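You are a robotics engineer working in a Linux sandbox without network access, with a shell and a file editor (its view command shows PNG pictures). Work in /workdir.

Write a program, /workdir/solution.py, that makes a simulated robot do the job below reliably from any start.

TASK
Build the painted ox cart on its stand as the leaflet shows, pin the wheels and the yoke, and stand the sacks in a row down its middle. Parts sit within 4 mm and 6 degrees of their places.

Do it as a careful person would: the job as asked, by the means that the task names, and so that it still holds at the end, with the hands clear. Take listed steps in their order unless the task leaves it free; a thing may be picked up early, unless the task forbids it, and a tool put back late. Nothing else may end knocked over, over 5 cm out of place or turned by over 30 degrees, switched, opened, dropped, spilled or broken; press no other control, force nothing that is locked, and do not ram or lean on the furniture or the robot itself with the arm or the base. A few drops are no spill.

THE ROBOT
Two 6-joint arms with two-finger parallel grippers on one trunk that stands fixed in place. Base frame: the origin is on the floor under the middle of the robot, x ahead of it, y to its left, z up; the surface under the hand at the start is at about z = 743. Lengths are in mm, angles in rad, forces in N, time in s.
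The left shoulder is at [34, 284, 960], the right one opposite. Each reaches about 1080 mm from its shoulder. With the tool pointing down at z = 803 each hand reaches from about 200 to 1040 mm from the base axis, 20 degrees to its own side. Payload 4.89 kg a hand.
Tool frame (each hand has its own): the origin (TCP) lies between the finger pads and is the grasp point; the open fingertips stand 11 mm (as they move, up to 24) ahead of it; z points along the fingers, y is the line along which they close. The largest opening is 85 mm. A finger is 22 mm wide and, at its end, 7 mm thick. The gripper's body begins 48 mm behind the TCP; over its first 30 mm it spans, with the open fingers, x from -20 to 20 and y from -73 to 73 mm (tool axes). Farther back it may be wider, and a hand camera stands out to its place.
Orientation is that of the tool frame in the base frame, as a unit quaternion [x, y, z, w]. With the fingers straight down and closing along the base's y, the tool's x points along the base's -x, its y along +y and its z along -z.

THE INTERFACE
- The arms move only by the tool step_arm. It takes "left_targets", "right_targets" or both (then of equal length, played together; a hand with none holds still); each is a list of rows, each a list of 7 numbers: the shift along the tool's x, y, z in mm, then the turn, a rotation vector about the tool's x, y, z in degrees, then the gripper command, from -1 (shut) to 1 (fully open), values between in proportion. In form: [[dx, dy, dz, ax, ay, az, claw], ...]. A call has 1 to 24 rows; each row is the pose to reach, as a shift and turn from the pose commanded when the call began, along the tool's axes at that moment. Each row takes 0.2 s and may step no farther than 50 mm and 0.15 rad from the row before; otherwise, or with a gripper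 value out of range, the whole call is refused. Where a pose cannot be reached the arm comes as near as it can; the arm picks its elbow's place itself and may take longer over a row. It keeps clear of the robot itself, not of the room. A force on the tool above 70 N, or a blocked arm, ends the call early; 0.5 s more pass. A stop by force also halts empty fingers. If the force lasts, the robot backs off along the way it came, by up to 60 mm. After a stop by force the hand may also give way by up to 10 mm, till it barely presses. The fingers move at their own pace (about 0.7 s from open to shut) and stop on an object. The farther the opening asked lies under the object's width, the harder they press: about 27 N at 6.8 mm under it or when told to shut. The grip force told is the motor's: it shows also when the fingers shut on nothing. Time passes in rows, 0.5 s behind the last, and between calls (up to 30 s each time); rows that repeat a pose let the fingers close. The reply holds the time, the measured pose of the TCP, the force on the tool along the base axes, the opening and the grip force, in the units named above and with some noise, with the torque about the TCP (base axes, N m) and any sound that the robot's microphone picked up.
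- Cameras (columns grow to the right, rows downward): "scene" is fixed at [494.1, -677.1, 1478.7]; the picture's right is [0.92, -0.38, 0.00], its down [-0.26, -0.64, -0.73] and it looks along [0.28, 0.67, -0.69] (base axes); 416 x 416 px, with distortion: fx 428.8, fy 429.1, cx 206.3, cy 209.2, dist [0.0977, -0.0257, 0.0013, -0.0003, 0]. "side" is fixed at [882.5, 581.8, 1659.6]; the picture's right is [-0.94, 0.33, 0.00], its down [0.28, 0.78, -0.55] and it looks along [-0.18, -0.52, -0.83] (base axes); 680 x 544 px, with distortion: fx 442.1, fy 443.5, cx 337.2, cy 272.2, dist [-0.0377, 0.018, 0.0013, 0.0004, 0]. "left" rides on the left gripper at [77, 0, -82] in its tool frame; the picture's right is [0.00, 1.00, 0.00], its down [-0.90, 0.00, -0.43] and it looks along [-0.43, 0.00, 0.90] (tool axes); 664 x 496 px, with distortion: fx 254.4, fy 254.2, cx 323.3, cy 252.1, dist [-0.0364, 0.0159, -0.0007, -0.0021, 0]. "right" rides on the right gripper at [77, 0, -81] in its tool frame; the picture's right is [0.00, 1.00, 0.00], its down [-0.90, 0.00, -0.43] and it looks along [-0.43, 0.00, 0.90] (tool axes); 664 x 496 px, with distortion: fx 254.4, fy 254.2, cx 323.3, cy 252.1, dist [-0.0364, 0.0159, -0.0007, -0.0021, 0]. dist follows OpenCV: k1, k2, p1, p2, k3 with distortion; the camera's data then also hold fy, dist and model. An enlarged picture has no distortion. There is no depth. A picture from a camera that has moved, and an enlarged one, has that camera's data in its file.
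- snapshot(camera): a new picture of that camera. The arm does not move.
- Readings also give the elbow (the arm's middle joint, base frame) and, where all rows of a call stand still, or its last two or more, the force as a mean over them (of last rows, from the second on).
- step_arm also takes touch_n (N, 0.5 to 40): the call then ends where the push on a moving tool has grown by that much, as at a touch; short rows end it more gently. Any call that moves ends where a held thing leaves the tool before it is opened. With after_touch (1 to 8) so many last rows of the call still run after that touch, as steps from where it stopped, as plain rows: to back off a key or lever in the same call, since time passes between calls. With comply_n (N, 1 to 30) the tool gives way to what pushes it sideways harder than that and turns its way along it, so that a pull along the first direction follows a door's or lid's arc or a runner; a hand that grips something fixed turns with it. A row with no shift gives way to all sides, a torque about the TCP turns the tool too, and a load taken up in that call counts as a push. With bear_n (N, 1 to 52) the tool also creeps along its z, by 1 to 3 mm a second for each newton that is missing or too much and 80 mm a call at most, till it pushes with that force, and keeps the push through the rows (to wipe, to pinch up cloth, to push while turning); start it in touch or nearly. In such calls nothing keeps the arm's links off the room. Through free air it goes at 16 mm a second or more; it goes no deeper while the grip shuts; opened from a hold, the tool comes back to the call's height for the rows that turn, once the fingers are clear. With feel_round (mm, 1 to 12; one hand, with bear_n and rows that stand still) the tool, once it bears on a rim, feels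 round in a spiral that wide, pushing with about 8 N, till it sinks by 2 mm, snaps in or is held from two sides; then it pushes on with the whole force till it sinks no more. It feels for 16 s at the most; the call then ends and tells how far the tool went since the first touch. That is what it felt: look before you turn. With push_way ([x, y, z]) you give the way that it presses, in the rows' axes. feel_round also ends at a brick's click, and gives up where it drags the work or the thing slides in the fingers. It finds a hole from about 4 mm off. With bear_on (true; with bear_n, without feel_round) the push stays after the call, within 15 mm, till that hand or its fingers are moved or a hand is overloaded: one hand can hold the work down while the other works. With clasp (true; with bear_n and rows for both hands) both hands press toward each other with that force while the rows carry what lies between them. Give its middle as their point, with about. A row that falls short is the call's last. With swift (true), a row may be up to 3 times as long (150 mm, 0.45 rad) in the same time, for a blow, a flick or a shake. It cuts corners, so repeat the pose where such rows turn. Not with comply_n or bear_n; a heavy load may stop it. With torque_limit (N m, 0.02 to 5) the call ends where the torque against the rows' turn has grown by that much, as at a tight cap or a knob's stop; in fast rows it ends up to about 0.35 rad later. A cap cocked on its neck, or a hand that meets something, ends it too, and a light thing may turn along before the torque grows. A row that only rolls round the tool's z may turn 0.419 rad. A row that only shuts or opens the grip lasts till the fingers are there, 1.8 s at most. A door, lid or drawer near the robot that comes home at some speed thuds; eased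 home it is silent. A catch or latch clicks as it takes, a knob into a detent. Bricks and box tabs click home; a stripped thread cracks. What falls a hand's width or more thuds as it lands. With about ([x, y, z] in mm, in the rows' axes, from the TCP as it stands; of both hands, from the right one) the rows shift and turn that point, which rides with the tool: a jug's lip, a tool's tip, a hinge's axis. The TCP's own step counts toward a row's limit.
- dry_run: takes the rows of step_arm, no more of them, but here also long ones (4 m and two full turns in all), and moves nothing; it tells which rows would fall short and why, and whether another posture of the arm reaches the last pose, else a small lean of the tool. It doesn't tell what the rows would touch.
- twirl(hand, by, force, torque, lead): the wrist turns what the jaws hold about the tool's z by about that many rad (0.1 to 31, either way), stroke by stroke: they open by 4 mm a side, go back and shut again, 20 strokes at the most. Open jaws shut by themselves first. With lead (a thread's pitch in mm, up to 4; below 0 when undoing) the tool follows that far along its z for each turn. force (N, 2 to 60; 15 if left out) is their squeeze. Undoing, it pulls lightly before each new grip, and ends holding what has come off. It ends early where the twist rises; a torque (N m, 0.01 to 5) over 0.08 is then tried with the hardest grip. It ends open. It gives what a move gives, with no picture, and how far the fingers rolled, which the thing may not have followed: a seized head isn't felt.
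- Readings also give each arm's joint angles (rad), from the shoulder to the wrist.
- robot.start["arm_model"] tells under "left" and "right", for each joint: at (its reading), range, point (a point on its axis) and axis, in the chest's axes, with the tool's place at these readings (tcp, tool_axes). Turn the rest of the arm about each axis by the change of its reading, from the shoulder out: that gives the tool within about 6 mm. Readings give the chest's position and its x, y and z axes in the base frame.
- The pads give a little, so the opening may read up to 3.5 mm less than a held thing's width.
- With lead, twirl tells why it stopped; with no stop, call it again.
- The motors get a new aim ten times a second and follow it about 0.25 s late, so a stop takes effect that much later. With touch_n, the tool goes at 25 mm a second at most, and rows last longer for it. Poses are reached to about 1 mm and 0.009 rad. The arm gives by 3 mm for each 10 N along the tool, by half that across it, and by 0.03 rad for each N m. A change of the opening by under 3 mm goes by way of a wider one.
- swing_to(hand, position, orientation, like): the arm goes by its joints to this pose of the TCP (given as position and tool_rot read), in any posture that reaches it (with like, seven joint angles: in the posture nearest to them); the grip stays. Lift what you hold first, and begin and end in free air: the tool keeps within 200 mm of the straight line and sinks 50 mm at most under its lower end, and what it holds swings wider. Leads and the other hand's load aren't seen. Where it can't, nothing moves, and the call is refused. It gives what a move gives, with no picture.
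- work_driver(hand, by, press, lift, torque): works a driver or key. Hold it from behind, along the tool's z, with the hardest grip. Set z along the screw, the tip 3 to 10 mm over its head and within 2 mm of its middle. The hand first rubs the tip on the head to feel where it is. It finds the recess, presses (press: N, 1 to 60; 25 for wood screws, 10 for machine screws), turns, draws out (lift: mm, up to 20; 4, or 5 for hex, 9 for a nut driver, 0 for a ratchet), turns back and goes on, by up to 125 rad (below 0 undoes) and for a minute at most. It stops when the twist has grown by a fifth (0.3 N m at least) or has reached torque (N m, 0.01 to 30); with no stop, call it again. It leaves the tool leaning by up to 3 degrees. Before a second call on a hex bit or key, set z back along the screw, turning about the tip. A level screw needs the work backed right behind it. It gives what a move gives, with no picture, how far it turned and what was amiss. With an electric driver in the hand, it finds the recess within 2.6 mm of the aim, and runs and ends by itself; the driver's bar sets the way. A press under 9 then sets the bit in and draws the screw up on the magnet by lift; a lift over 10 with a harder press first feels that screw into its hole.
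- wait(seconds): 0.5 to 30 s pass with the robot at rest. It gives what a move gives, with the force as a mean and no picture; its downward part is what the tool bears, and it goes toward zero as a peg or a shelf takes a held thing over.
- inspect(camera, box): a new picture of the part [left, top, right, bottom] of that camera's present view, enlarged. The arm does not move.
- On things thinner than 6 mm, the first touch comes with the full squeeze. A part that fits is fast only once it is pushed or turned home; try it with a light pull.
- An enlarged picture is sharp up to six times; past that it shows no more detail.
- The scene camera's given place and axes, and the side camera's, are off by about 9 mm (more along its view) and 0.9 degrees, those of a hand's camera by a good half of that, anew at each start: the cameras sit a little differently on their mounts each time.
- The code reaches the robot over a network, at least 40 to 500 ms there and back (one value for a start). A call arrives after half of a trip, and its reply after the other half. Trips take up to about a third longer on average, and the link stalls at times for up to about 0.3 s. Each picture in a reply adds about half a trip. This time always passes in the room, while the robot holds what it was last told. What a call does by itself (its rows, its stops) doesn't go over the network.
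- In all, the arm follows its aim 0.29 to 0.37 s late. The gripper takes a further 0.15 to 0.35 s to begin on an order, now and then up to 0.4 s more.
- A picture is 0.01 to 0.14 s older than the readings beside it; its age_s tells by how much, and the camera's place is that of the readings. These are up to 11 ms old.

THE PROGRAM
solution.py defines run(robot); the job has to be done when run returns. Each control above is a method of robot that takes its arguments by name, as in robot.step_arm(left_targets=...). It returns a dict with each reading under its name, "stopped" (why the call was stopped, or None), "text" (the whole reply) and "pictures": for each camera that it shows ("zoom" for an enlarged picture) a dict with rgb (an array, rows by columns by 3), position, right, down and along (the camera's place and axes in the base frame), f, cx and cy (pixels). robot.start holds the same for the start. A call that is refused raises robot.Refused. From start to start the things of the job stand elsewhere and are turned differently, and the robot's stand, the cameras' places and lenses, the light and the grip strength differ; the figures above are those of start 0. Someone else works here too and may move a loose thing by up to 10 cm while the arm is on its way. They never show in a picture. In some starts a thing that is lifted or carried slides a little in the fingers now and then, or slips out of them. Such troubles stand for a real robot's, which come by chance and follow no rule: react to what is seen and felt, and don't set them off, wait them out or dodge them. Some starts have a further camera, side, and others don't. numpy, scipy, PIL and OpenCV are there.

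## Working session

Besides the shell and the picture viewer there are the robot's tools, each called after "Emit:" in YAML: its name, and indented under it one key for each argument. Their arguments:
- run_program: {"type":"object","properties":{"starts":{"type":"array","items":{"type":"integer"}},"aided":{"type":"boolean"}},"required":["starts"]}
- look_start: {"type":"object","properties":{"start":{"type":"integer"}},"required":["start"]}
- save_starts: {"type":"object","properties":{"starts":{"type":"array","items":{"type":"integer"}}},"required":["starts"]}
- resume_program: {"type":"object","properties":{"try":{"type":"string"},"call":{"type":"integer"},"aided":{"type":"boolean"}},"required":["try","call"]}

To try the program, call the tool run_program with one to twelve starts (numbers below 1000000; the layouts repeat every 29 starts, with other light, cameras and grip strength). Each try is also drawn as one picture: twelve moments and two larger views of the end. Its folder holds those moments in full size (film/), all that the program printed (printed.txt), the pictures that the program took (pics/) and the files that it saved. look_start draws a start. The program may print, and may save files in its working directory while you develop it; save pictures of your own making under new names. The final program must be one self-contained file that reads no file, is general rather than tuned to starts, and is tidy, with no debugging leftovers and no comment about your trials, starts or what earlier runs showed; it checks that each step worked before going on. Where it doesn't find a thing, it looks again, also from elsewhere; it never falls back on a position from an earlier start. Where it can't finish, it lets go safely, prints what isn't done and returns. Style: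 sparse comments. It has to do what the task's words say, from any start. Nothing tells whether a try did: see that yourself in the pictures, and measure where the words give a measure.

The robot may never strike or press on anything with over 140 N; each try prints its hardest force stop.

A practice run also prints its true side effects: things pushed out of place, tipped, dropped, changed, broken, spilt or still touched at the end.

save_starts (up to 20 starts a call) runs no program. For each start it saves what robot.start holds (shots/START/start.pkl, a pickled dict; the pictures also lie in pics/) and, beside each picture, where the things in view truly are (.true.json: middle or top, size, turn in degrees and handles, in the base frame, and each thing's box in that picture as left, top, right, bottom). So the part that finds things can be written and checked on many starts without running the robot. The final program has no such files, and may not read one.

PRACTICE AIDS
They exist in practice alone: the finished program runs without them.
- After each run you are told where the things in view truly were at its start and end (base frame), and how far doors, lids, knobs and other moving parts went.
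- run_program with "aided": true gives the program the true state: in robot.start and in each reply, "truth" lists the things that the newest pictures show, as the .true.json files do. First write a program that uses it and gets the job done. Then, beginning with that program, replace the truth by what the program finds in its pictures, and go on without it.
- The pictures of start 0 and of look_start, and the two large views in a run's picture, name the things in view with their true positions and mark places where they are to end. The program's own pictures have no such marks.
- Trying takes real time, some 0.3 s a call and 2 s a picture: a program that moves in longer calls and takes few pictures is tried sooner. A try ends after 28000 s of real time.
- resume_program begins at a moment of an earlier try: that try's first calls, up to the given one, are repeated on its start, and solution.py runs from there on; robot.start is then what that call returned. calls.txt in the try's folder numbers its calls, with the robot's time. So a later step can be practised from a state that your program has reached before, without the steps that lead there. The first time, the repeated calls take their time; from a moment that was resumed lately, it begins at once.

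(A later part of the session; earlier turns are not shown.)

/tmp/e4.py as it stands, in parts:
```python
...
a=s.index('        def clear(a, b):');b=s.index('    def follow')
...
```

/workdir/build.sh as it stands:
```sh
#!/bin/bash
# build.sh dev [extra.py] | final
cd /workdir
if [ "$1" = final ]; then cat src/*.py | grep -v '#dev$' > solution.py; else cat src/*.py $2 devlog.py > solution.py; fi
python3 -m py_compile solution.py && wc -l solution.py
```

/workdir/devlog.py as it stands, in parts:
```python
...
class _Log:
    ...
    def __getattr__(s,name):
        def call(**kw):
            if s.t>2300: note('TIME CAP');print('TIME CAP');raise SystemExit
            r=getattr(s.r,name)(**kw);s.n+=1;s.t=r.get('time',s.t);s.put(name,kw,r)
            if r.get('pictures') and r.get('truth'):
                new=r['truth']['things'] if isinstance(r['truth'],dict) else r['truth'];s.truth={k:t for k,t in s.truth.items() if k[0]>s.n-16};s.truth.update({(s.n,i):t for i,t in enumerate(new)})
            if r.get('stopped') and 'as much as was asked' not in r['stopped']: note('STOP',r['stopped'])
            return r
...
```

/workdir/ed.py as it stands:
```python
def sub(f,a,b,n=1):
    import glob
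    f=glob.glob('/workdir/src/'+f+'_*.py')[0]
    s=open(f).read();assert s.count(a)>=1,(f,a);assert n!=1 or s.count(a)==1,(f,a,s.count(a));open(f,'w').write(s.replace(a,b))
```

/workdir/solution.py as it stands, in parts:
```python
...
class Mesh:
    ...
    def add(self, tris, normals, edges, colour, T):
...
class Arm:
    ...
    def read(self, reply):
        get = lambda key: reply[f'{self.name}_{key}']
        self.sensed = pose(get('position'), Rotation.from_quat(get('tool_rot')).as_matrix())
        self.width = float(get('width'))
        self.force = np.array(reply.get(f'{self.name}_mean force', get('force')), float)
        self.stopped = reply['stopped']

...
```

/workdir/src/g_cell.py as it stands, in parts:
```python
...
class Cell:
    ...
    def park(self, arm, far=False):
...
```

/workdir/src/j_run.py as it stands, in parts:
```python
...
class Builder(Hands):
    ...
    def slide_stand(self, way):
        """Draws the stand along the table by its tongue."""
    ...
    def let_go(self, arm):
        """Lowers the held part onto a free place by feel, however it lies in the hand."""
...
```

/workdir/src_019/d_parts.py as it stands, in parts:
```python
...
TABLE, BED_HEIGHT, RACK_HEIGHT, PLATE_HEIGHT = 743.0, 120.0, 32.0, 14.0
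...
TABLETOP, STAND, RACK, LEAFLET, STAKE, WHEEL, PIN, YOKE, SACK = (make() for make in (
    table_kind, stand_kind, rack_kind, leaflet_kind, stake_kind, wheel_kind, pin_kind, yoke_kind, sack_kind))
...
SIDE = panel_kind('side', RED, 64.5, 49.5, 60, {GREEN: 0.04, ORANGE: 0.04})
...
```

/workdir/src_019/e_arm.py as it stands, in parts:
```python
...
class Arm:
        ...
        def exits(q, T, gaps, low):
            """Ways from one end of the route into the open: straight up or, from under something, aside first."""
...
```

```bash
cd /workdir; cat src/b_mesh.py src/c_view.py
```

```text
# ---------------------------------------------------------------- shapes

def rect(x0, x1, y0, y1):
    return np.array([(x0, y0), (x1, y0), (x1, y1), (x0, y1)], float)


def circle(r, n=24, x=0.0, y=0.0):
    a = np.arange(n) * 2 * np.pi / n
    return np.c_[x + r * np.cos(a), y + r * np.sin(a)]


class Mesh:
    """Faces, which hide what is behind them, and edges, which are looked for in pictures."""

    def __init__(self):
        self.tris, self.normals = np.zeros((0, 3, 3)), np.zeros((0, 3))
        self.edges, self.colours, self.marks = np.zeros((0, 4, 3)), np.zeros(0, int), np.zeros(0, bool)

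    def add(self, tris, normals, edges, colour, T):
        T = np.eye(4) if T is None else T
        R = T[:3, :3]
        tris = np.reshape(tris, (-1, 3, 3))
        self.tris = np.concatenate([self.tris, apply(T, tris)])
        self.normals = np.concatenate([self.normals, np.reshape(normals, (-1, 3)) @ R.T])
        edges = np.reshape(edges, (-1, 4, 3))
        edges = np.concatenate([apply(T, edges[:, :2]), edges[:, 2:] @ R.T], 1)
        self.edges = np.concatenate([self.edges, edges])
        self.colours = np.concatenate([self.colours, np.broadcast_to(colour, len(edges))])
        self.marks = np.concatenate([self.marks, np.full(len(edges), not len(tris))])
        corners = np.concatenate([self.tris.reshape(-1, 3), self.edges[:, 0]])
        self.low, self.high = corners.min(0), corners.max(0)
        self.middle, self.radius = (self.low + self.high) / 2, np.linalg.norm(self.high - self.low) / 2
        return self

    def loft(self, rings, colour, T=None, plain=False):
        """Solid through (outline, z) rings from the bottom up; outlines run anticlockwise."""
        P = np.array([np.c_[ring, np.full(len(ring), z)] for ring, z in rings])
        Q = np.roll(P, -1, 1)
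        sides = unit(np.cross(Q[1:] - P[:-1], P[1:] - Q[:-1]))
        n = P.shape[1]
        around = np.concatenate([np.tile(-UP, (1, n, 1)), sides, np.tile(UP, (1, n, 1))])
        edges = np.concatenate([np.stack([P, Q, around[:-1], around[1:]], 2),
                                np.stack([P[:-1], P[1:], sides, np.roll(sides, 1, 1)], 2)])
        tris = [np.stack([P[:-1], Q[:-1], Q[1:]], 2), np.stack([P[:-1], Q[1:], P[1:]], 2)]
        normals = [sides, sides]
        for ring, normal in ((P[0, ::-1], -UP), (P[-1], UP)):
            tris.append(np.stack([np.tile(ring[0], (n - 2, 1)), ring[1:-1], ring[2:]], 1))
            normals.append(np.tile(normal, (n - 2, 1)))
        return self.add(np.concatenate([t.reshape(-1, 3, 3) for t in tris]),
                        np.concatenate([v.reshape(-1, 3) for v in normals]),
                        [] if plain else edges, colour, T)

    def prism(self, outline, z0, z1, colour, T=None, plain=False):
        return self.loft([(outline, z0), (outline, z1)], colour, T, plain)

    def box(self, x0, x1, y0, y1, z0, z1, colour, T=None, plain=False):
        return self.prism(rect(x0, x1, y0, y1), z0, z1, colour, T, plain)

    def lathe(self, profile, colour, T=None, n=24):
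        return self.loft([(circle(r, n), z) for r, z in profile], colour, T)

    def mark(self, path, z, colour, T=None):
        """A path on a face that looks along +z, with the colour to its right."""
        P = np.c_[path, np.full(len(path), z)]
        inward = unit(np.cross(UP, P[1:] - P[:-1]))
        return self.add([], [], np.stack([P[:-1], P[1:], np.tile(UP, (len(inward), 1)), inward], 1), colour, T)

    def hole(self, ring, z, T=None):
        return self.mark(np.r_[ring, ring[:1]], z, HOLE, T)

    def hides(self, T, eye, points, slack=0.6):
        """Which of the points the solid at T covers, seen from eye."""
        back = inv(T)
        eye = apply(back, eye)
        rays = apply(back, points) - eye
        far = np.linalg.norm(rays, axis=1)
        rays /= far[:, None]
        out = np.zeros(len(points), bool)
        near = np.linalg.norm(np.cross(rays, self.middle - eye), axis=1) < self.radius
        a, b, c = (self.tris - eye).transpose(1, 0, 2)
        depth = (a * self.normals).sum(1)
        front = depth < 0
        if not (near.any() and front.any()):
            return out
        a, b, c, depth, normals = a[front], b[front], c[front], depth[front], self.normals[front]
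        rays = rays[near]
        s = [rays @ np.cross(u, v).T for u, v in ((a, b), (b, c), (c, a))]
        facing = rays @ normals.T
        before = (facing < 0) & (facing * far[near, None] < depth - slack * np.abs(facing) - 0.02)
        # Fans over a hollow outline cancel by their winding.
        winding = ((s[0] < 0) & (s[1] < 0) & (s[2] < 0)).astype(int) - ((s[0] > 0) & (s[1] > 0) & (s[2] > 0))
        out[near] = (winding * before).sum(1) > 0
        return out


# ---------------------------------------------------------------- pictures

PLAIN, HOLE, LINE, ORANGE, YELLOW, RED, BLUE, GREEN, BRASS, TAN, JUTE, PAINTED, PAPER, GREY, MAROON = range(15)
# hue from, hue to, least saturation, most saturation, least brightness
TINTS = {ORANGE: (2, 24, 0.42, 2, 60), YELLOW: (36, 56, 0.5, 2, 35), RED: (-20, 15, 0.4, 2, 25),
         BLUE: (205, 235, 0.33, 2, 25), GREEN: (110, 175, 0.22, 2, 20), BRASS: (33, 52, 0.43, 2, 30),
         TAN: (20, 37, 0.18, 0.62, 30), JUTE: (26, 42, 0.2, 0.56, 30), PAPER: (20, 60, 0.06, 0.36, 70)}
# per cent of red and green in a colour at its palest and at its fullest, and their scatter
STREAKS = {GREY: (32, 33.2, 35, 33.2, 0.9), PAPER: (33.7, 33.7, 36.6, 33.4, 0.8), TAN: (37.7, 33.4, 42.4, 33.1, 0.8),
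           JUTE: (37.5, 33.9, 42.8, 34.1, 0.8), ORANGE: (46, 28, 65, 27, 1.1), MAROON: (35, 30.5, 52, 27.8, 1.0),
           RED: (38, 29.5, 75, 17, 1.6), YELLOW: (42, 37.7, 52.5, 40.5, 1.7), BRASS: (41.3, 37.4, 57.4, 37, 1.4),
           GREEN: (31, 36.5, 21, 47, 1.3), BLUE: (34, 31.5, 11, 29, 1.7)}
NOMINAL_MOUNT = pose((77, 0, -81.5), (turn('y', -25.45) @ turn('z', 90))[:3, :3])


def palette(shares, odd=0.04):
    """How likely each mixture of red and green is on a surface with these shares of colours."""
    grid = np.indices((100, 100)).reshape(2, -1).T + 0.5
    total = np.full(len(grid), odd / 3000)
    for colour, share in shares.items():
        *ends, scatter = STREAKS[colour]
        density = ((1 + distance.cdist(grid, np.linspace(ends[:2], ends[2:], 30), 'sqeuclidean') / (2 * scatter) ** 2) ** -3).sum(1)
        total += share * density / density.sum()
    return total.astype(np.float32)


class View:
    """A picture without distortion, with the camera's given pose."""

    def __init__(self, picture, camera):
        rgb = np.ascontiguousarray(picture['rgb'])
        self.f, self.centre = float(picture['f']), np.array([picture['cx'], picture['cy']], float)
        self.size = np.array(rgb.shape[1::-1])
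        if picture.get('dist') is not None:
            K = np.array([[self.f, 0, self.centre[0]], [0, picture.get('fy', self.f), self.centre[1]], [0, 0, 1]])
            square = K.copy()
            square[1, 1] = self.f
            maps = cv2.initUndistortRectifyMap(K, np.array(picture['dist'], float), None, square,
                                               tuple(self.size), cv2.CV_32FC1)
            rgb = cv2.remap(rgb, *maps, cv2.INTER_CUBIC, borderMode=cv2.BORDER_REPLICATE)
        self.rgb = rgb.astype(np.float32)
        axes = np.c_[picture['right'], picture['down'], picture['along']]
        self.given = pose(picture['position'], Rotation.from_matrix(axes).as_matrix())
        self.camera = camera
        self.blockers = []
        self.maps = {}

    @property
    def pose(self):
        return self.camera.offset @ self.given @ self.camera.error

    def pixels(self, local):
        return self.centre + self.f * local[..., :2] / np.maximum(local[..., 2:], 1.0)

    def project(self, P):
        return self.pixels(apply(inv(self.pose), P))

    def inside(self, uv, margin=0):
        return np.all((uv > margin) & (uv < self.size - 1 - margin), -1)

    def on_level(self, uv, z):
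        """Where the rays through these pixels meet the level z."""
        uv = np.asarray(uv, float)
        T = self.pose
        rays = np.concatenate([(uv - self.centre) / self.f, np.ones(uv.shape[:-1] + (1,))], -1) @ T[:3, :3].T
        return T[:3, 3] + rays * (z - T[2, 3]) / np.minimum(rays[..., 2:], -1e-3)

    def tint(self, colour):
        """How much each pixel has this colour, from 0 to 1."""
        if not self.maps:
            smooth = cv2.GaussianBlur(self.rgb, (0, 0), 0.8) / self.camera.white
            hue, self.maps['sat'], self.maps['value'] = cv2.split(cv2.cvtColor(smooth, cv2.COLOR_RGB2HSV))
            self.maps['hue'] = (hue + 90) % 360 - 90
        if colour not in self.maps:
            hue, sat, value = (self.maps[k] for k in ('hue', 'sat', 'value'))
            if colour == PAINTED:
                level = np.max([self.tint(c) for c in (RED, YELLOW, GREEN, BLUE)], 0)
            else:
                h0, h1, s0, s1, v0 = TINTS[colour]
                level = (ramp(np.minimum(hue - h0, h1 - hue), 6) * ramp(np.minimum(sat - s0, s1 - sat), 0.14)
                         * ramp(value - v0, 20))
            self.maps[colour] = level.astype(np.float32)
        return self.maps[colour]

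    def mixtures(self):
        """Each pixel's place in a palette."""
        rgb = cv2.GaussianBlur(self.rgb, (0, 0), 0.7) / self.camera.white + 3
        share = (99.9 * rgb / rgb.sum(2, keepdims=True)).astype(int)
        return 100 * share[..., 0] + share[..., 1]

    def sees(self, P, solids=()):
        seen = self.inside(self.project(P), 3) & (apply(inv(self.pose), P)[:, 2] > 20)
        seen[seen] = in_sight(self.pose[:3, 3], P[seen], [*solids, *self.blockers])
        return seen


def in_sight(eye, P, solids):
    """Which of the points none of the (mesh, pose) solids hides from eye."""
    seen = np.ones(len(P), bool)
    if len(P) and solids:
        middles = np.array([T[:3, :3] @ mesh.middle + T[:3, 3] for mesh, T in solids]) - eye
        along = np.clip(middles @ unit(P - eye).T, 0, np.linalg.norm(P - eye, axis=1))
        gaps = (middles ** 2).sum(1) - (2 * along * (middles @ unit(P - eye).T) - along ** 2).max(1)
        for (mesh, T), gap in zip(solids, gaps):
            if gap < mesh.radius ** 2 and seen.any():
                seen[seen] = ~mesh.hides(T, eye, P[seen])
    return seen


def ramp(x, width):
    return np.clip(0.5 + x / width, 0, 1)


def sample(image, uv):
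    uv = uv.astype(np.float32)
    return cv2.remap(image, uv[..., 0], uv[..., 1], cv2.INTER_LINEAR, borderMode=cv2.BORDER_REPLICATE)


def outline(view, mesh, T, solids=(), spacing=7.0):
    """Points on the mesh's visible edges: their places on the mesh, pixels, outward normals and colours."""
    to_camera = inv(view.pose) @ T
    eye = inv(to_camera)[:3, 3]
    a, b, n1, n2 = mesh.edges.transpose(1, 0, 2)
    ray = unit(eye - (a + b) / 2)
    f1, f2 = (ray * n1).sum(1), (ray * n2).sum(1)
    rim = (f1 > 0) != (f2 > 0)
    crease = (np.minimum(f1, f2) > 0.08) & ((n1 * n2).sum(1) < 0.75)
    keep = np.where(mesh.marks, f1 > 0.1, rim | crease)
    keep &= (mesh.colours != LINE) | (f1 * view.f > 0.7 * np.linalg.norm(eye))
    keep &= (apply(to_camera, a)[:, 2] > 20) & (apply(to_camera, b)[:, 2] > 20)
    a, b, out = a[keep], b[keep], (n1 + n2)[keep]
    colours = np.where(rim | mesh.marks, mesh.colours, PLAIN)[keep]
    ua, ub = view.pixels(apply(to_camera, a)), view.pixels(apply(to_camera, b))
    length = np.minimum(np.linalg.norm(ub - ua, axis=1), 1500)
    ends = np.cumsum(length)
    at = np.arange(spacing / 2, ends[-1] if len(ends) else 0, spacing)
    i = np.searchsorted(ends, at)
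    corner = np.minimum(3.0 / length[i], 0.5)
    share = np.clip(1 - (ends[i] - at) / length[i], corner, 1 - corner)
    za, zb = apply(to_camera, a)[i, 2], apply(to_camera, b)[i, 2]
    share = (share * za / (share * za + (1 - share) * zb))[:, None]
    P = a[i] + share * (b[i] - a[i])
    uv = view.pixels(apply(to_camera, P))
    normal = unit(ub - ua)[i] @ np.array([[0, 1.0], [-1, 0]])
    outward = view.pixels(apply(to_camera, P + 0.2 * out[i])) - uv
    normal[(normal * outward).sum(1) < 0] *= -1
    seen = view.sees(apply(T, P), [(mesh, T), *solids])
    return P[seen], uv[seen], normal[seen], colours[i][seen]


def find_edges(view, uv, normal, colours, reach):
    """How far along each normal the edge lies in the picture, in pixels, and how clear it is."""
    step = max(0.5, reach / 10)
    half = np.ceil(2 * reach / step + max(3, 6 / step))
    s = step * np.arange(-half, half + 1)
    line = uv[:, None] + s[None, :, None] * normal[:, None]
    side = 1.5 * normal[:, None, ::-1] * [1, -1]
    rgb = sum(sample(view.rgb, line + k * side) for k in (-1, 0, 1)) / 3
    rgb = np.sqrt(rgb + 10) * 20
    drawn = colours == LINE
    bare = ndimage.grey_opening(rgb, (1, int(max(3, 9 / step)), 1)) if drawn.any() else rgb
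    contrast = np.linalg.norm(ndimage.gaussian_filter1d(bare, 1.4, axis=1, order=1), axis=2) * 3.5
    contrast[drawn] = ndimage.gaussian_filter1d((rgb - bare)[drawn, :, 1], max(1.4, 1.5 / step), axis=1) * 1.5
    response = contrast / (contrast + 30)
    for colour in set(colours) & set(TINTS):
        k = colours == colour
        level = sample(view.tint(colour), line[k])
        width = max(2, int(round(2.5 / step)))
        inner = ndimage.uniform_filter1d(level, width, axis=1)
        inner, outer = np.roll(inner, width, 1), np.roll(inner, -width, 1)
        response[k] *= 0.3 + 0.7 * np.clip(1.3 * (inner - outer), 0, 1) + 0.15 * inner
    response[colours == PLAIN] *= 0.6
    peak = (contrast >= np.roll(contrast, 1, 1)) & (contrast > np.roll(contrast, -1, 1)) & (contrast > 5)
    score = response * peak * np.exp(-0.5 * (s / reach) ** 2) * view.inside(line, 1) * (np.abs(s) <= 2 * reach)
    j = np.clip(score.argmax(1), 1, len(s) - 2)
    i = np.arange(len(j))
    a, b, c = contrast[i, j - 1], contrast[i, j], contrast[i, j + 1]
    offset = s[j] + step * np.clip(0.5 * (a - c) / np.minimum(a - 2 * b + c, -1e-6), -1, 1)
    return offset, response[i, j] * (score[i, j] > 0)
```

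```bash
cd /workdir; cat src/f_seek.py; ./build.sh final; python3 - <<'EOF'
import ast,re,collections
s=open('solution.py').read();t=ast.parse(s)
words=collections.Counter(re.findall(r'[A-Za-z_][A-Za-z_0-9]*',s))
defs=set()
for n in ast.walk(t):
    if isinstance(n,(ast.FunctionDef,ast.ClassDef)): defs.add(n.name)
    if isinstance(n,ast.Name) and isinstance(n.ctx,ast.Store): defs.add(n.id)
    if isinstance(n,ast.Attribute) and isinstance(n.ctx,ast.Store): defs.add(n.attr)
    if isinstance(n,ast.arg): defs.add(n.arg)
print([d for d in defs if words[d]<2])
for f in ast.walk(t):
    if isinstance(f,ast.FunctionDef):
        st={n.id for n in ast.walk(f) if isinstance(n,ast.Name) and isinstance(n.ctx,ast.Store)}|{a.arg for a in f.args.args}
        ld={n.id for n in ast.walk(f) if isinstance(n,ast.Name) and isinstance(n.ctx,ast.Load)}
        u=st-ld-{'_','self'}
        if u: print(f.name,u)
print(max(map(len,s.splitlines())),sum(len(l)>140 for l in s.splitlines()))
EOF
grep -n "note\|VERBOSE" solution.py
```

```text
# ---------------------------------------------------------------- finding things

class Thing:
    """A thing at a pose relative to its parent: the room (None), another thing or an arm."""

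    def __init__(self, kind, local=SAME, parent=None):
        self.kind, self.local, self.parent = kind, local, parent

    @property
    def at(self):
        return self.local if self.parent is None else self.parent.at @ self.local

    @property
    def centre(self):
        return apply(self.at, self.kind.centre)

    def hand_to(self, parent):
        self.local, self.parent = (self.at if parent is None else inv(parent.at) @ self.at), parent

    def blocks(self):
        at = self.at
        return [(at @ T, half, round_) for T, half, round_ in self.kind.blocks]

    def play(self, spread, pivot=None):
        """An unknown for fit: the thing may shift and turn along its parent's axes by about spread."""
        start = self.local
        frame = pose(apply(start, self.kind.centre if pivot is None else pivot))
        return lambda x: setattr(self, 'local', frame @ twist(x) @ inv(frame) @ start), spread


def slack(owner, name, spread):
    """An unknown for fit: the pose owner.name may be off by about spread."""
    start = getattr(owner, name)
    return lambda x: setattr(owner, name, start @ twist(x)), spread


def fit(views, things, unknowns, others, reaches, spacing=7.0):
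    """Sets the unknowns so that the things' edges meet those in the pictures.

    reaches are the search widths in mm, round by round. Gives for each thing the share of its
    edges that the pictures bear out.
    """
    spread = np.concatenate([np.asarray(s, float) for _, s in unknowns])
    x = np.zeros(len(spread))

    def across(k=None, nudge=0.0):
        for i in range(len(unknowns)) if k is None else [k // 6]:
            unknowns[i][0]((x + nudge * (np.arange(len(x)) == k))[6 * i:6 * i + 6])
        cameras = {view: inv(view.pose) for view in views}
        poses = {thing: thing.at for thing in things}
        return np.concatenate([(view.pixels(apply(cameras[view] @ poses[thing], P)) * n).sum(1)
                               for view, thing, P, n in found])

    for setter, _ in unknowns:
        setter(np.zeros(6))
    for reach_mm in reaches:
        found, goal, clear, width, owner = [], [], [], [], []
        solids = {thing: (thing.kind.mesh, thing.at) for thing in [*things, *others]}
        for view, (k, thing) in itertools.product(views, enumerate(things)):
            rest = [solid for other, solid in solids.items() if other is not thing]
            P, uv, normal, colours = outline(view, *solids[thing], rest, spacing)
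            if len(P):
                scale = view.f / np.median(apply(inv(view.pose) @ thing.at, P)[:, 2])
                reach = float(np.clip(reach_mm * scale, 1.3, 60))
                offset, response = find_edges(view, uv, normal, colours, reach)
                found.append((view, thing, P, normal))
                goal.append((uv * normal).sum(1) + offset)
                clear.append(response)
                width.append(np.full(len(P), reach))
                owner.append(np.full(len(P), k))
        if not found:
            return [0.0] * len(things)
        goal, clear, width, owner = map(np.concatenate, (goal, clear, width, owner))
        now = across()
        J = np.zeros((len(now), len(x)))
        for k in range(len(x)):
            J[:, k] = (across(k, 0.01) - now) / 0.01
            unknowns[k // 6][0](x[k - k % 6:k - k % 6 + 6])
        for narrow in (1e3, 1.0, 0.7, 0.5, 0.4, 0.4):
            miss = goal - now - (0 if narrow > 1 else J @ dx)
            weight = clear / (1 + (miss / (min(narrow, 1.5) * width)) ** 2) ** 2 / np.maximum(width, 2.0) ** 2
            dx = np.linalg.solve(J.T @ (weight[:, None] * J) + np.diag(spread ** -2),
                                 J.T @ (weight * (goal - now)) - x / spread ** 2)
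        x += dx
        across()
    met = (np.abs(goal - now - J @ dx) < 0.7 * width) * np.minimum(clear / 0.25, 1)
    return [met[owner == k].sum() / ((owner == k).sum() + 3) / thing.kind.clarity for k, thing in enumerate(things)]


def render(view, solids):
    """Depth and index of the nearest solid, at every second pixel."""
    shape = tuple((view.size[::-1] + 1) // 2)
    nearness, index = np.zeros(shape, np.float32), np.full(shape, -1)
    rays = np.dstack([(2 * np.indices(shape)[::-1].transpose(1, 2, 0) - view.centre) / view.f, np.ones(shape)]).astype(np.float32)
    for k, (mesh, T) in enumerate(solids):
        T = inv(view.pose) @ T
        tris, normals = apply(T, mesh.tris), mesh.normals @ T[:3, :3].T
        height = (tris[:, 0] * normals).sum(1)
        corners = view.pixels(tris) / 2
        low = np.clip(np.floor(corners.min(1)), 0, shape[::-1]).astype(int)
        high = np.clip(np.ceil(corners.max(1)) + 1, 0, shape[::-1]).astype(int)
        sides = np.float32(np.cross(tris, np.roll(tris, -1, 1)))
        for i in np.flatnonzero((height < -0.1) & (tris[..., 2].max(1) > 5) & (high > low).all(1)):
            window = np.s_[low[i, 1]:high[i, 1], low[i, 0]:high[i, 0]]
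            plane = rays[window] @ np.float32(normals[i] / height[i])
            closer = (rays[window] @ sides[i].T <= 0).all(2) & (plane > nearness[window])
            nearness[window][closer], index[window][closer] = plane[closer], k
    return 1 / np.maximum(nearness, 1e-5), index


class Evidence:
    """Where several pictures agree on a colour, apart from the things already known; it shows the furniture."""

    def __init__(self, views, known):
        self.views = views
        self.free = [render(v, [(t.kind.mesh, t.at) for t in known] + v.blockers)[1] < 0 for v in views]

    def level(self, colour, P):
        total, count = np.zeros(P.shape[:-1], np.float32), np.zeros(P.shape[:-1], np.float32)
        for view, free in zip(self.views, self.free):
            local = apply(inv(view.pose), P)
            uv = view.pixels(local)
            u, v = np.moveaxis(np.clip(uv + 0.5, 0, view.size - 1).astype(int), -1, 0)
            told = view.inside(uv) & (local[..., 2] > 20) & free[v // 2, u // 2]
            total += told * np.log(0.15 + 0.85 * view.tint(colour)[v, u])
            count += told
        mean = (np.exp(total / np.maximum(count, 1)) - 0.15) / 0.85
        return mean * np.minimum(count / min(len(self.views), 2.5), 1)

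    def score(self, members, poses):
        """How well the (kind, pose) members, put at each of the poses, match."""
        total = 0
        for kind, T in members:
            P = apply(T, np.r_[kind.body, kind.around]) @ poses[:, :3, :3].swapaxes(1, 2) + poses[:, None, :3, 3]
            level = self.level(kind.colour, P)
            total += level[:, :len(kind.body)].mean(1) - 0.5 * level[:, len(kind.body):].mean(1)
        return total / len(members)

    def contrast(self, kind, poses):
        """How much the colours differ across the kind's rim, at each of the poses."""
        total = 0
        for view, free in zip(self.views, self.free):
            T = np.float32(inv(view.pose) @ poses)
            local = np.float32([kind.body, kind.around])[:, None] @ T[:, :3, :3].swapaxes(1, 2) + T[:, None, :3, 3]
            uv = view.pixels(local)
            u, v = np.moveaxis(np.clip(uv + 0.5, 0, view.size - 1).astype(int), -1, 0)
            told = (view.inside(uv) & (local[..., 2] > 20) & free[v // 2, u // 2]).all(0)
            inner, outer = np.log(cv2.GaussianBlur(view.rgb, (0, 0), 1.0) + 10)[v, u]
            total += (np.minimum(np.linalg.norm(inner - outer, axis=-1), 0.4) * told).sum(1) + 0.2 * (~told).sum(1)
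        return total

    def places(self, members, low, high):
        """The likeliest poses of members that stand on the table, the first one's centre within a box."""
        kind, T = members[0]
        pivot, score = apply(T, kind.body.mean(0)), functools.partial(self.score, members)
        ways = np.array(turns(24)) @ members[-1][0].rests[0] @ shift(*-pivot[:2])
        starts = []
        for seed in peaks(lambda P: self.level(kind.colour, P), kind, low, high, 15):
            poses = shift(*seed[:2], TABLE) @ ways
            scores = score(poses)
            best = (scores >= np.roll(scores, 1)) & (scores >= np.roll(scores, -1))
            starts += zip(scores[best], poses[best])
        if not starts:
            return []
        poses = np.array([T for _, T in sorted(starts, key=by_gain)[:20]])
        return [T for _, T in sorted(zip(*climb(score, poses, pivot, (15, 15, 0, 0, 0, 7), 8, 50)), key=by_gain)[:5]]

    def pushed(self, members, T):
        """Likely poses of members that were at T and have been pushed along the table."""
        pivot, steps = members[-1][0].centre, range(-120, 121, 15)
        poses = np.array([shift(x, y) @ T @ pose(pivot) @ turn('z', yaw) @ pose(-pivot)
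                          for x, y, yaw in itertools.product(steps, steps, range(-30, 31, 10))])
        best = poses[np.argsort(-self.score(members, poses))[:5]]
        return climb(lambda poses: self.score(members, poses), best, pivot, (8, 8, 0, 0, 0, 5), 6, 40)[1]


def peaks(level_at, kind, low, high, count):
    """The likeliest places of the kind's centre within a box."""
    gap = max(kind.size / 3, 4.0)
    P = np.stack(np.meshgrid(*(np.arange(a, b + gap, gap) for a, b in zip(low, high)), indexing='ij'), -1)
    level = ndimage.gaussian_filter(level_at(P), 0.6 * kind.size / gap, mode='constant')
    best = (level == ndimage.maximum_filter(level, int(4 * kind.size / gap) | 1)) & (level > 0.01)
    return P[best][np.argsort(-level[best])[:count]]


def climb(score, poses, pivot, spread, rounds, tries):
    """Betters each of the poses by random shifts and turns about its pivot; gives their scores and them."""
    chance, each = np.random.default_rng(0), np.arange(len(poses))
    for scale in np.geomspace(1, 0.15, rounds):
        x = chance.normal(size=(len(poses), tries, 6)) * np.reshape(spread, (-1, 1, 6)) * scale
        x[:, 0] = 0
        near = np.tile(poses[:, None], (1, tries, 1, 1))
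        near[..., :3, :3] = Rotation.from_rotvec(x[..., 3:].reshape(-1, 3), degrees=True).as_matrix().reshape(-1, tries, 3, 3) @ near[..., :3, :3]
        near[..., :3, 3] += x[..., :3] + (poses[:, None, :3, :3] - near[..., :3, :3]) @ pivot
        scores = score(near.reshape(-1, 4, 4)).reshape(-1, tries)
        poses = near[each, scores.argmax(1)]
    return scores.max(1), poses


BARE_TABLE, SURROUNDINGS = palette({GREY: 1}), palette({GREY: 0.35, TAN: 0.15, MAROON: 0.15, GREEN: 0.1, BLUE: 0.05}, 0.3)


class Traces:
    """How much more each pixel looks like a part of one kind than like what is known to be there, from -1 to 1."""

    def __init__(self, views, known, kind, low, high):
        self.views, self.kind, self.chosen = views, kind, range(len(views))
        self.depths, self.odds, self.blurred = [], [], {}
        for view in views:
            depth, index = render(view, [(t.kind.mesh, t.at) for t in known] + view.blockers)
            behind = np.array([np.max([p for p, _ in t.kind.coats], 0) for t in known]
                              + [BARE_TABLE] * len(view.blockers) + [SURROUNDINGS, BARE_TABLE])
            floor = view.on_level(2 * np.indices(index.shape)[::-1].transpose(1, 2, 0), TABLE)
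            index[(index < 0) & np.any((floor < low + (8, 8, -1)) | (floor > high - (0, 8, 0)), -1)] = -2
            index, depth = (a.repeat(2, 0).repeat(2, 1)[:view.size[1], :view.size[0]] for a in (index, depth))
            mixture = view.mixtures()
            known_odds = np.max([behind[np.roll(index, d, (0, 1)), mixture] for d in itertools.product((-2, 2), repeat=2)], 0)
            odds = np.array([(p[mixture] - 1.5 * known_odds) / (p[mixture] + 1.5 * known_odds) for p, _ in kind.coats])
            self.depths.append(np.pad(depth[1:-1, 1:-1], 1))
            self.odds.append(odds * (index < len(known)))

    def best_views(self, p):
        """The same, with only the four pictures that show the place p best."""
        ball = p + fill([block(*[-self.kind.radius / 2, self.kind.radius / 2] * 3)], self.kind.radius / 2)
        shown = {k: self.look_up(k, apply(inv(self.views[k].pose), ball), 0, 0.5)[1].mean() for k in self.chosen}
        best = copy.copy(self)
        best.chosen = sorted(self.chosen, key=lambda k: -shown[k] * self.views[k].f / np.linalg.norm(self.views[k].pose[:3, 3] - p))[:4]
        return best

    def look_up(self, k, local, layer, blur):
        """The odds in the kth picture at points in its camera's frame, and whether they are in sight."""
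        view = self.views[k]
        u, v = np.moveaxis(np.clip(view.pixels(local) + 0.5, 0, view.size - 1).astype(int), -1, 0)
        told = (local[..., 2] > 20) & (self.depths[k][v, u] > local[..., 2] - 3)
        if (k, blur) not in self.blurred:
            self.blurred[k, blur] = np.array([cv2.GaussianBlur(odds, (0, 0), blur * view.f / 330) for odds in self.odds[k]])
        return self.blurred[k, blur][layer, v, u] * told, told

    def level(self, P):
        odds, told = np.sum([self.look_up(k, apply(inv(view.pose), P), 0, self.kind.size / 6) for k, view in enumerate(self.views)], 0)
        return np.maximum(odds / np.maximum(told, min(len(self.views), 2.5)), 0) ** 2

    def score(self, poses, blur=0.5):
        """The odds summed over the part's outlines in the pictures, for each of the poses; about 1 at best."""
        P, N, layer = self.kind.skin
        total = 0
        for k in self.chosen:
            T = np.float32(inv(self.views[k].pose) @ poses)
            toward = -unit(T[:, None, :3, 3] @ T[:, :3, :3])[:, 0]
            odds, _ = self.look_up(k, P @ T[:, :3, :3].swapaxes(1, 2) + T[:, None, :3, 3], layer, blur)
            total += (odds * np.maximum(toward @ N.T, 0)).mean(1)
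        return 4 * total / len(self.chosen)

    def poses_near(self, seed, solid, levels, guesses, count=5):
        """The best poses (score, pose, flat) of a part near seed, all unlike; flat numbers its ways to rest, 0 for none."""
        kind, chance, n = self.kind, np.random.default_rng(0), 3000
        middle, blur = kind.mesh.middle, kind.radius / 12
        solid = [b for b in solid if b is TABLE_BLOCK or depth_in([b], seed[None])[0] < 1.6 * kind.radius]
        probes = kind.skin[0][:30]

        def merit(poses):
            P = probes @ poses[:, :3, :3].swapaxes(1, 2) + poses[:, None, :3, 3]
            gap = depth_in(solid, P.reshape(-1, 3)).reshape(len(poses), -1).min(1)
            return self.score(poses, blur) - 0.025 * np.maximum(-gap - 1, 0) - 0.005 * np.maximum(gap - 6, 0)

        rests = [shift(z=level) @ rest for level in levels for rest in kind.rests]
        rests = [T for T in rests if abs(apply(T, middle)[2] - seed[2]) < 10 + kind.radius]
        groups = [np.tile(SAME, (n, 1, 1))] + [np.array([yaw @ T for yaw in turns(200)]) for T in rests]
        groups[0][:, :3, :3] = Rotation.random(n, random_state=0).as_matrix()
        starts = [(T, 0) for T in guesses]
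        for flat, poses in enumerate(groups):
            free = slice(2 if flat else 3)
            poses[:, free, 3] = (seed + chance.normal(size=(len(poses), 3)) * kind.radius / 4 - poses[:, :3, :3] @ middle)[:, free]
            starts += [(T, flat) for T in poses[np.argsort(-merit(poses))[:5 if flat else 40]]]
        for blur, step, keep in ((blur, 1, 16), (blur / 2, 0.8, 12), (0.5, 0.4, count)):
            spread = [np.repeat((kind.radius / 7, 10), 3) * step * ((1, 1, 0, 0, 0, 1) if flat else 1) for _, flat in starts]
            scores, poses = climb(merit, np.array([T for T, _ in starts]), middle, spread, 12, 14)
            options = []
            for score, T, (_, flat) in sorted(zip(scores, poses, starts), key=lambda option: -option[0] - 0.05 * bool(option[2][1])):
                unlike = [np.any(np.greater(kind.apart(T, other), (kind.radius / 8, 12))) for _, other, group in options if group == flat]
                if not unlike or len(options) < keep and all(unlike):
                    options.append((score, T, flat))
            starts = [option[1:] for option in options] + [(options[0][1] @ twin, 0) for twin in kind.twins]
        return options

2651 solution.py
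['PLATE_HEIGHT', 'heading']
exits {'gaps'}
146 4
```

```bash
cd /workdir; grep -n "heading\|PLATE_HEIGHT" *.py src/* | grep -v "^solution" | cut -c1-110; cat > /tmp/e3.py <<'EOF'
from ed import sub
sub('a','''def heading(T):
    return np.degrees(np.arctan2(T[1, 0], T[0, 0]))


''','')
sub('a','VERBOSE = False  #dev\n','''VERBOSE = False  #dev
heading = lambda T: np.degrees(np.arctan2(T[1, 0], T[0, 0]))  #dev
''')
sub('d','TABLE, BED_HEIGHT, RACK_HEIGHT, PLATE_HEIGHT = 743.0, 120.0, 32.0, 14.0','TABLE, BED_HEIGHT, RACK_HEIGHT = 743.0, 120.0, 32.0')
sub('e','def exits(q, T, gaps, low):','def exits(q, T, low):')
sub('e','enumerate(exits(q, *end)) for q, end in zip((qa, qb), ends)','enumerate(exits(q, T, low)) for q, (T, _, low) in zip((qa, qb), ends)')
sub('j','''            if np.linalg.norm(self.drawn) > 46 and seat.kind is SIDE:
                self.slide_stand(-self.drawn)
''','')
sub('j','''        kind, hindrance = seat.kind, self.hindrance(seat)
''','''        if seat.kind is WHEEL and np.linalg.norm(self.drawn) > 46:
            return self.slide_stand(-self.drawn)
        kind, hindrance = seat.kind, self.hindrance(seat)
''')
sub('j','''            except Mishap as mishap:
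                print(f'Trying again''','''            except (Mishap, self.robot.Refused) as mishap:
                print(f'Trying again''')
sub('j','''        for arm in self.arms:
            try:
                if arm.held and arm.width > 2:
                    self.let_go(arm)
            except Mishap as mishap:
                print(f'Trouble: {mishap}.')
        for arm in self.arms + self.arms[:1]:
            self.park(arm)
''','''        """Sets down what is still held and takes the hands away."""
        for arm in 2 * self.arms:
            try:
                if arm.held and arm.width > 2:
                    self.let_go(arm)
                self.park(arm)
            except (Mishap, self.robot.Refused) as mishap:
                print(f'Trouble: {mishap}.')
''')
sub('j','''    except (Mishap, robot.Refused) as trouble:''','''    except Exception as trouble:''')
EOF
./py /tmp/e3.py; grep -h "draw nearer" runs/*/notes.txt | awk '{$1="";$2="";print}' | sort | uniq -c | head -30; (./py mock.py 8 18 23 & ./py mock.py 24 26 2; wait)
```

```text
src/a_head.py:74:def heading(T):
src/d_parts.py:5:TABLE, BED_HEIGHT, RACK_HEIGHT, PLATE_HEIGHT = 743.0, 120.0, 32.0, 14.0
src/g_cell.py:219:        note('table', sorted(t[0] for t in tried), table.at[:2, 3], heading(table.at))  #dev
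      1   draw nearer 7.18 [-40 -18.6 -0]
      1   draw nearer inf [-35 -0 -0]
      2   draw nearer inf [-40 18.6 -0]
      3   draw nearer inf [-44 -0 -0]
8     draw nearer inf [-44.  -0.  -0.]
The cart is built, pinned and loaded.
   robot 1024s calls 305 pics 141 picks 18 cpu 43s
24     draw nearer inf [-44.  -0.  -0.]
The cart is built, pinned and loaded.
   robot 1005s calls 303 pics 141 picks 18 cpu 46s
18     draw nearer inf [-31.7  14.8  -0. ]
    onward left 1 14.7 [627.9 523.  749. ] None
The cart is built, pinned and loaded.
   robot 996s calls 309 pics 144 picks 19 cpu 76s
26     draw nearer inf [-44.  -0.  -0.]
    onward left 1 12.6 [ 618.1 -260.8  749. ] None
    onward left 1 14.6 [ 618.1 -260.8  749. ] None
The cart is built, pinned and loaded.
   robot 1112s calls 339 pics 147 picks 20 cpu 109s
23     draw nearer 7.0 [-39.9 -18.6  -0. ]
The cart is built, pinned and loaded.
   robot 1006s calls 303 pics 141 picks 18 cpu 43s
2     onward left 1 15.4 [603. 270. 749.] None
The cart is built, pinned and loaded.
   robot 1013s calls 307 pics 140 picks 18 cpu 67s
```

```bash
cd /workdir; ./build.sh final; sed -i 's/s.t>2300/s.t>3300/' devlog.py; rm -rf src_020; cp -r src src_020; cp solution.py final_020.py; tail -32 solution.py; sed -n 66,80p solution.py; (nice -n 19 timeout 4500 ./py mockp.py 600 150 > /tmp/mp600.txt 2>&1 &)
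```

```text
2647 solution.py
        self.doubts = self.loose(PIN)
        for _ in range(len(self.seats) + 12):
            seat = self.next_seat()
            if seat is None or not self.fill(seat):
                return
            if self.next_seat() is None:
                self.review()
                self.clear_doubts()

    def finish(self):
        """Sets down what is still held and takes the hands away."""
        for arm in 2 * self.arms:
            try:
                if arm.held and arm.width > 2:
                    self.let_go(arm)
                self.park(arm)
            except (Mishap, self.robot.Refused) as mishap:
                print(f'Trouble: {mishap}.')


def run(robot):
    builder = Builder(robot)
    try:
        builder.build()
    except Exception as trouble:
        print(f'Stopped: {trouble}.')
    builder.finish()
    undone = [name for name, seat in builder.steps if builder.open_seats([seat])]
    if undone or not builder.steps:
        print('Not done:', ', '.join(undone) or 'the whole cart')
    else:
        print('The cart is built, pinned and loaded.')
def unit(v):
    return v / np.maximum(np.linalg.norm(v, axis=-1, keepdims=True), 1e-12)


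def angle(a, b):
    return np.degrees(np.arccos(np.clip(unit(a) @ unit(b), -1, 1)))


def by_cost(option):
    return option[0]


def by_gain(option):
    return -option[0]
```

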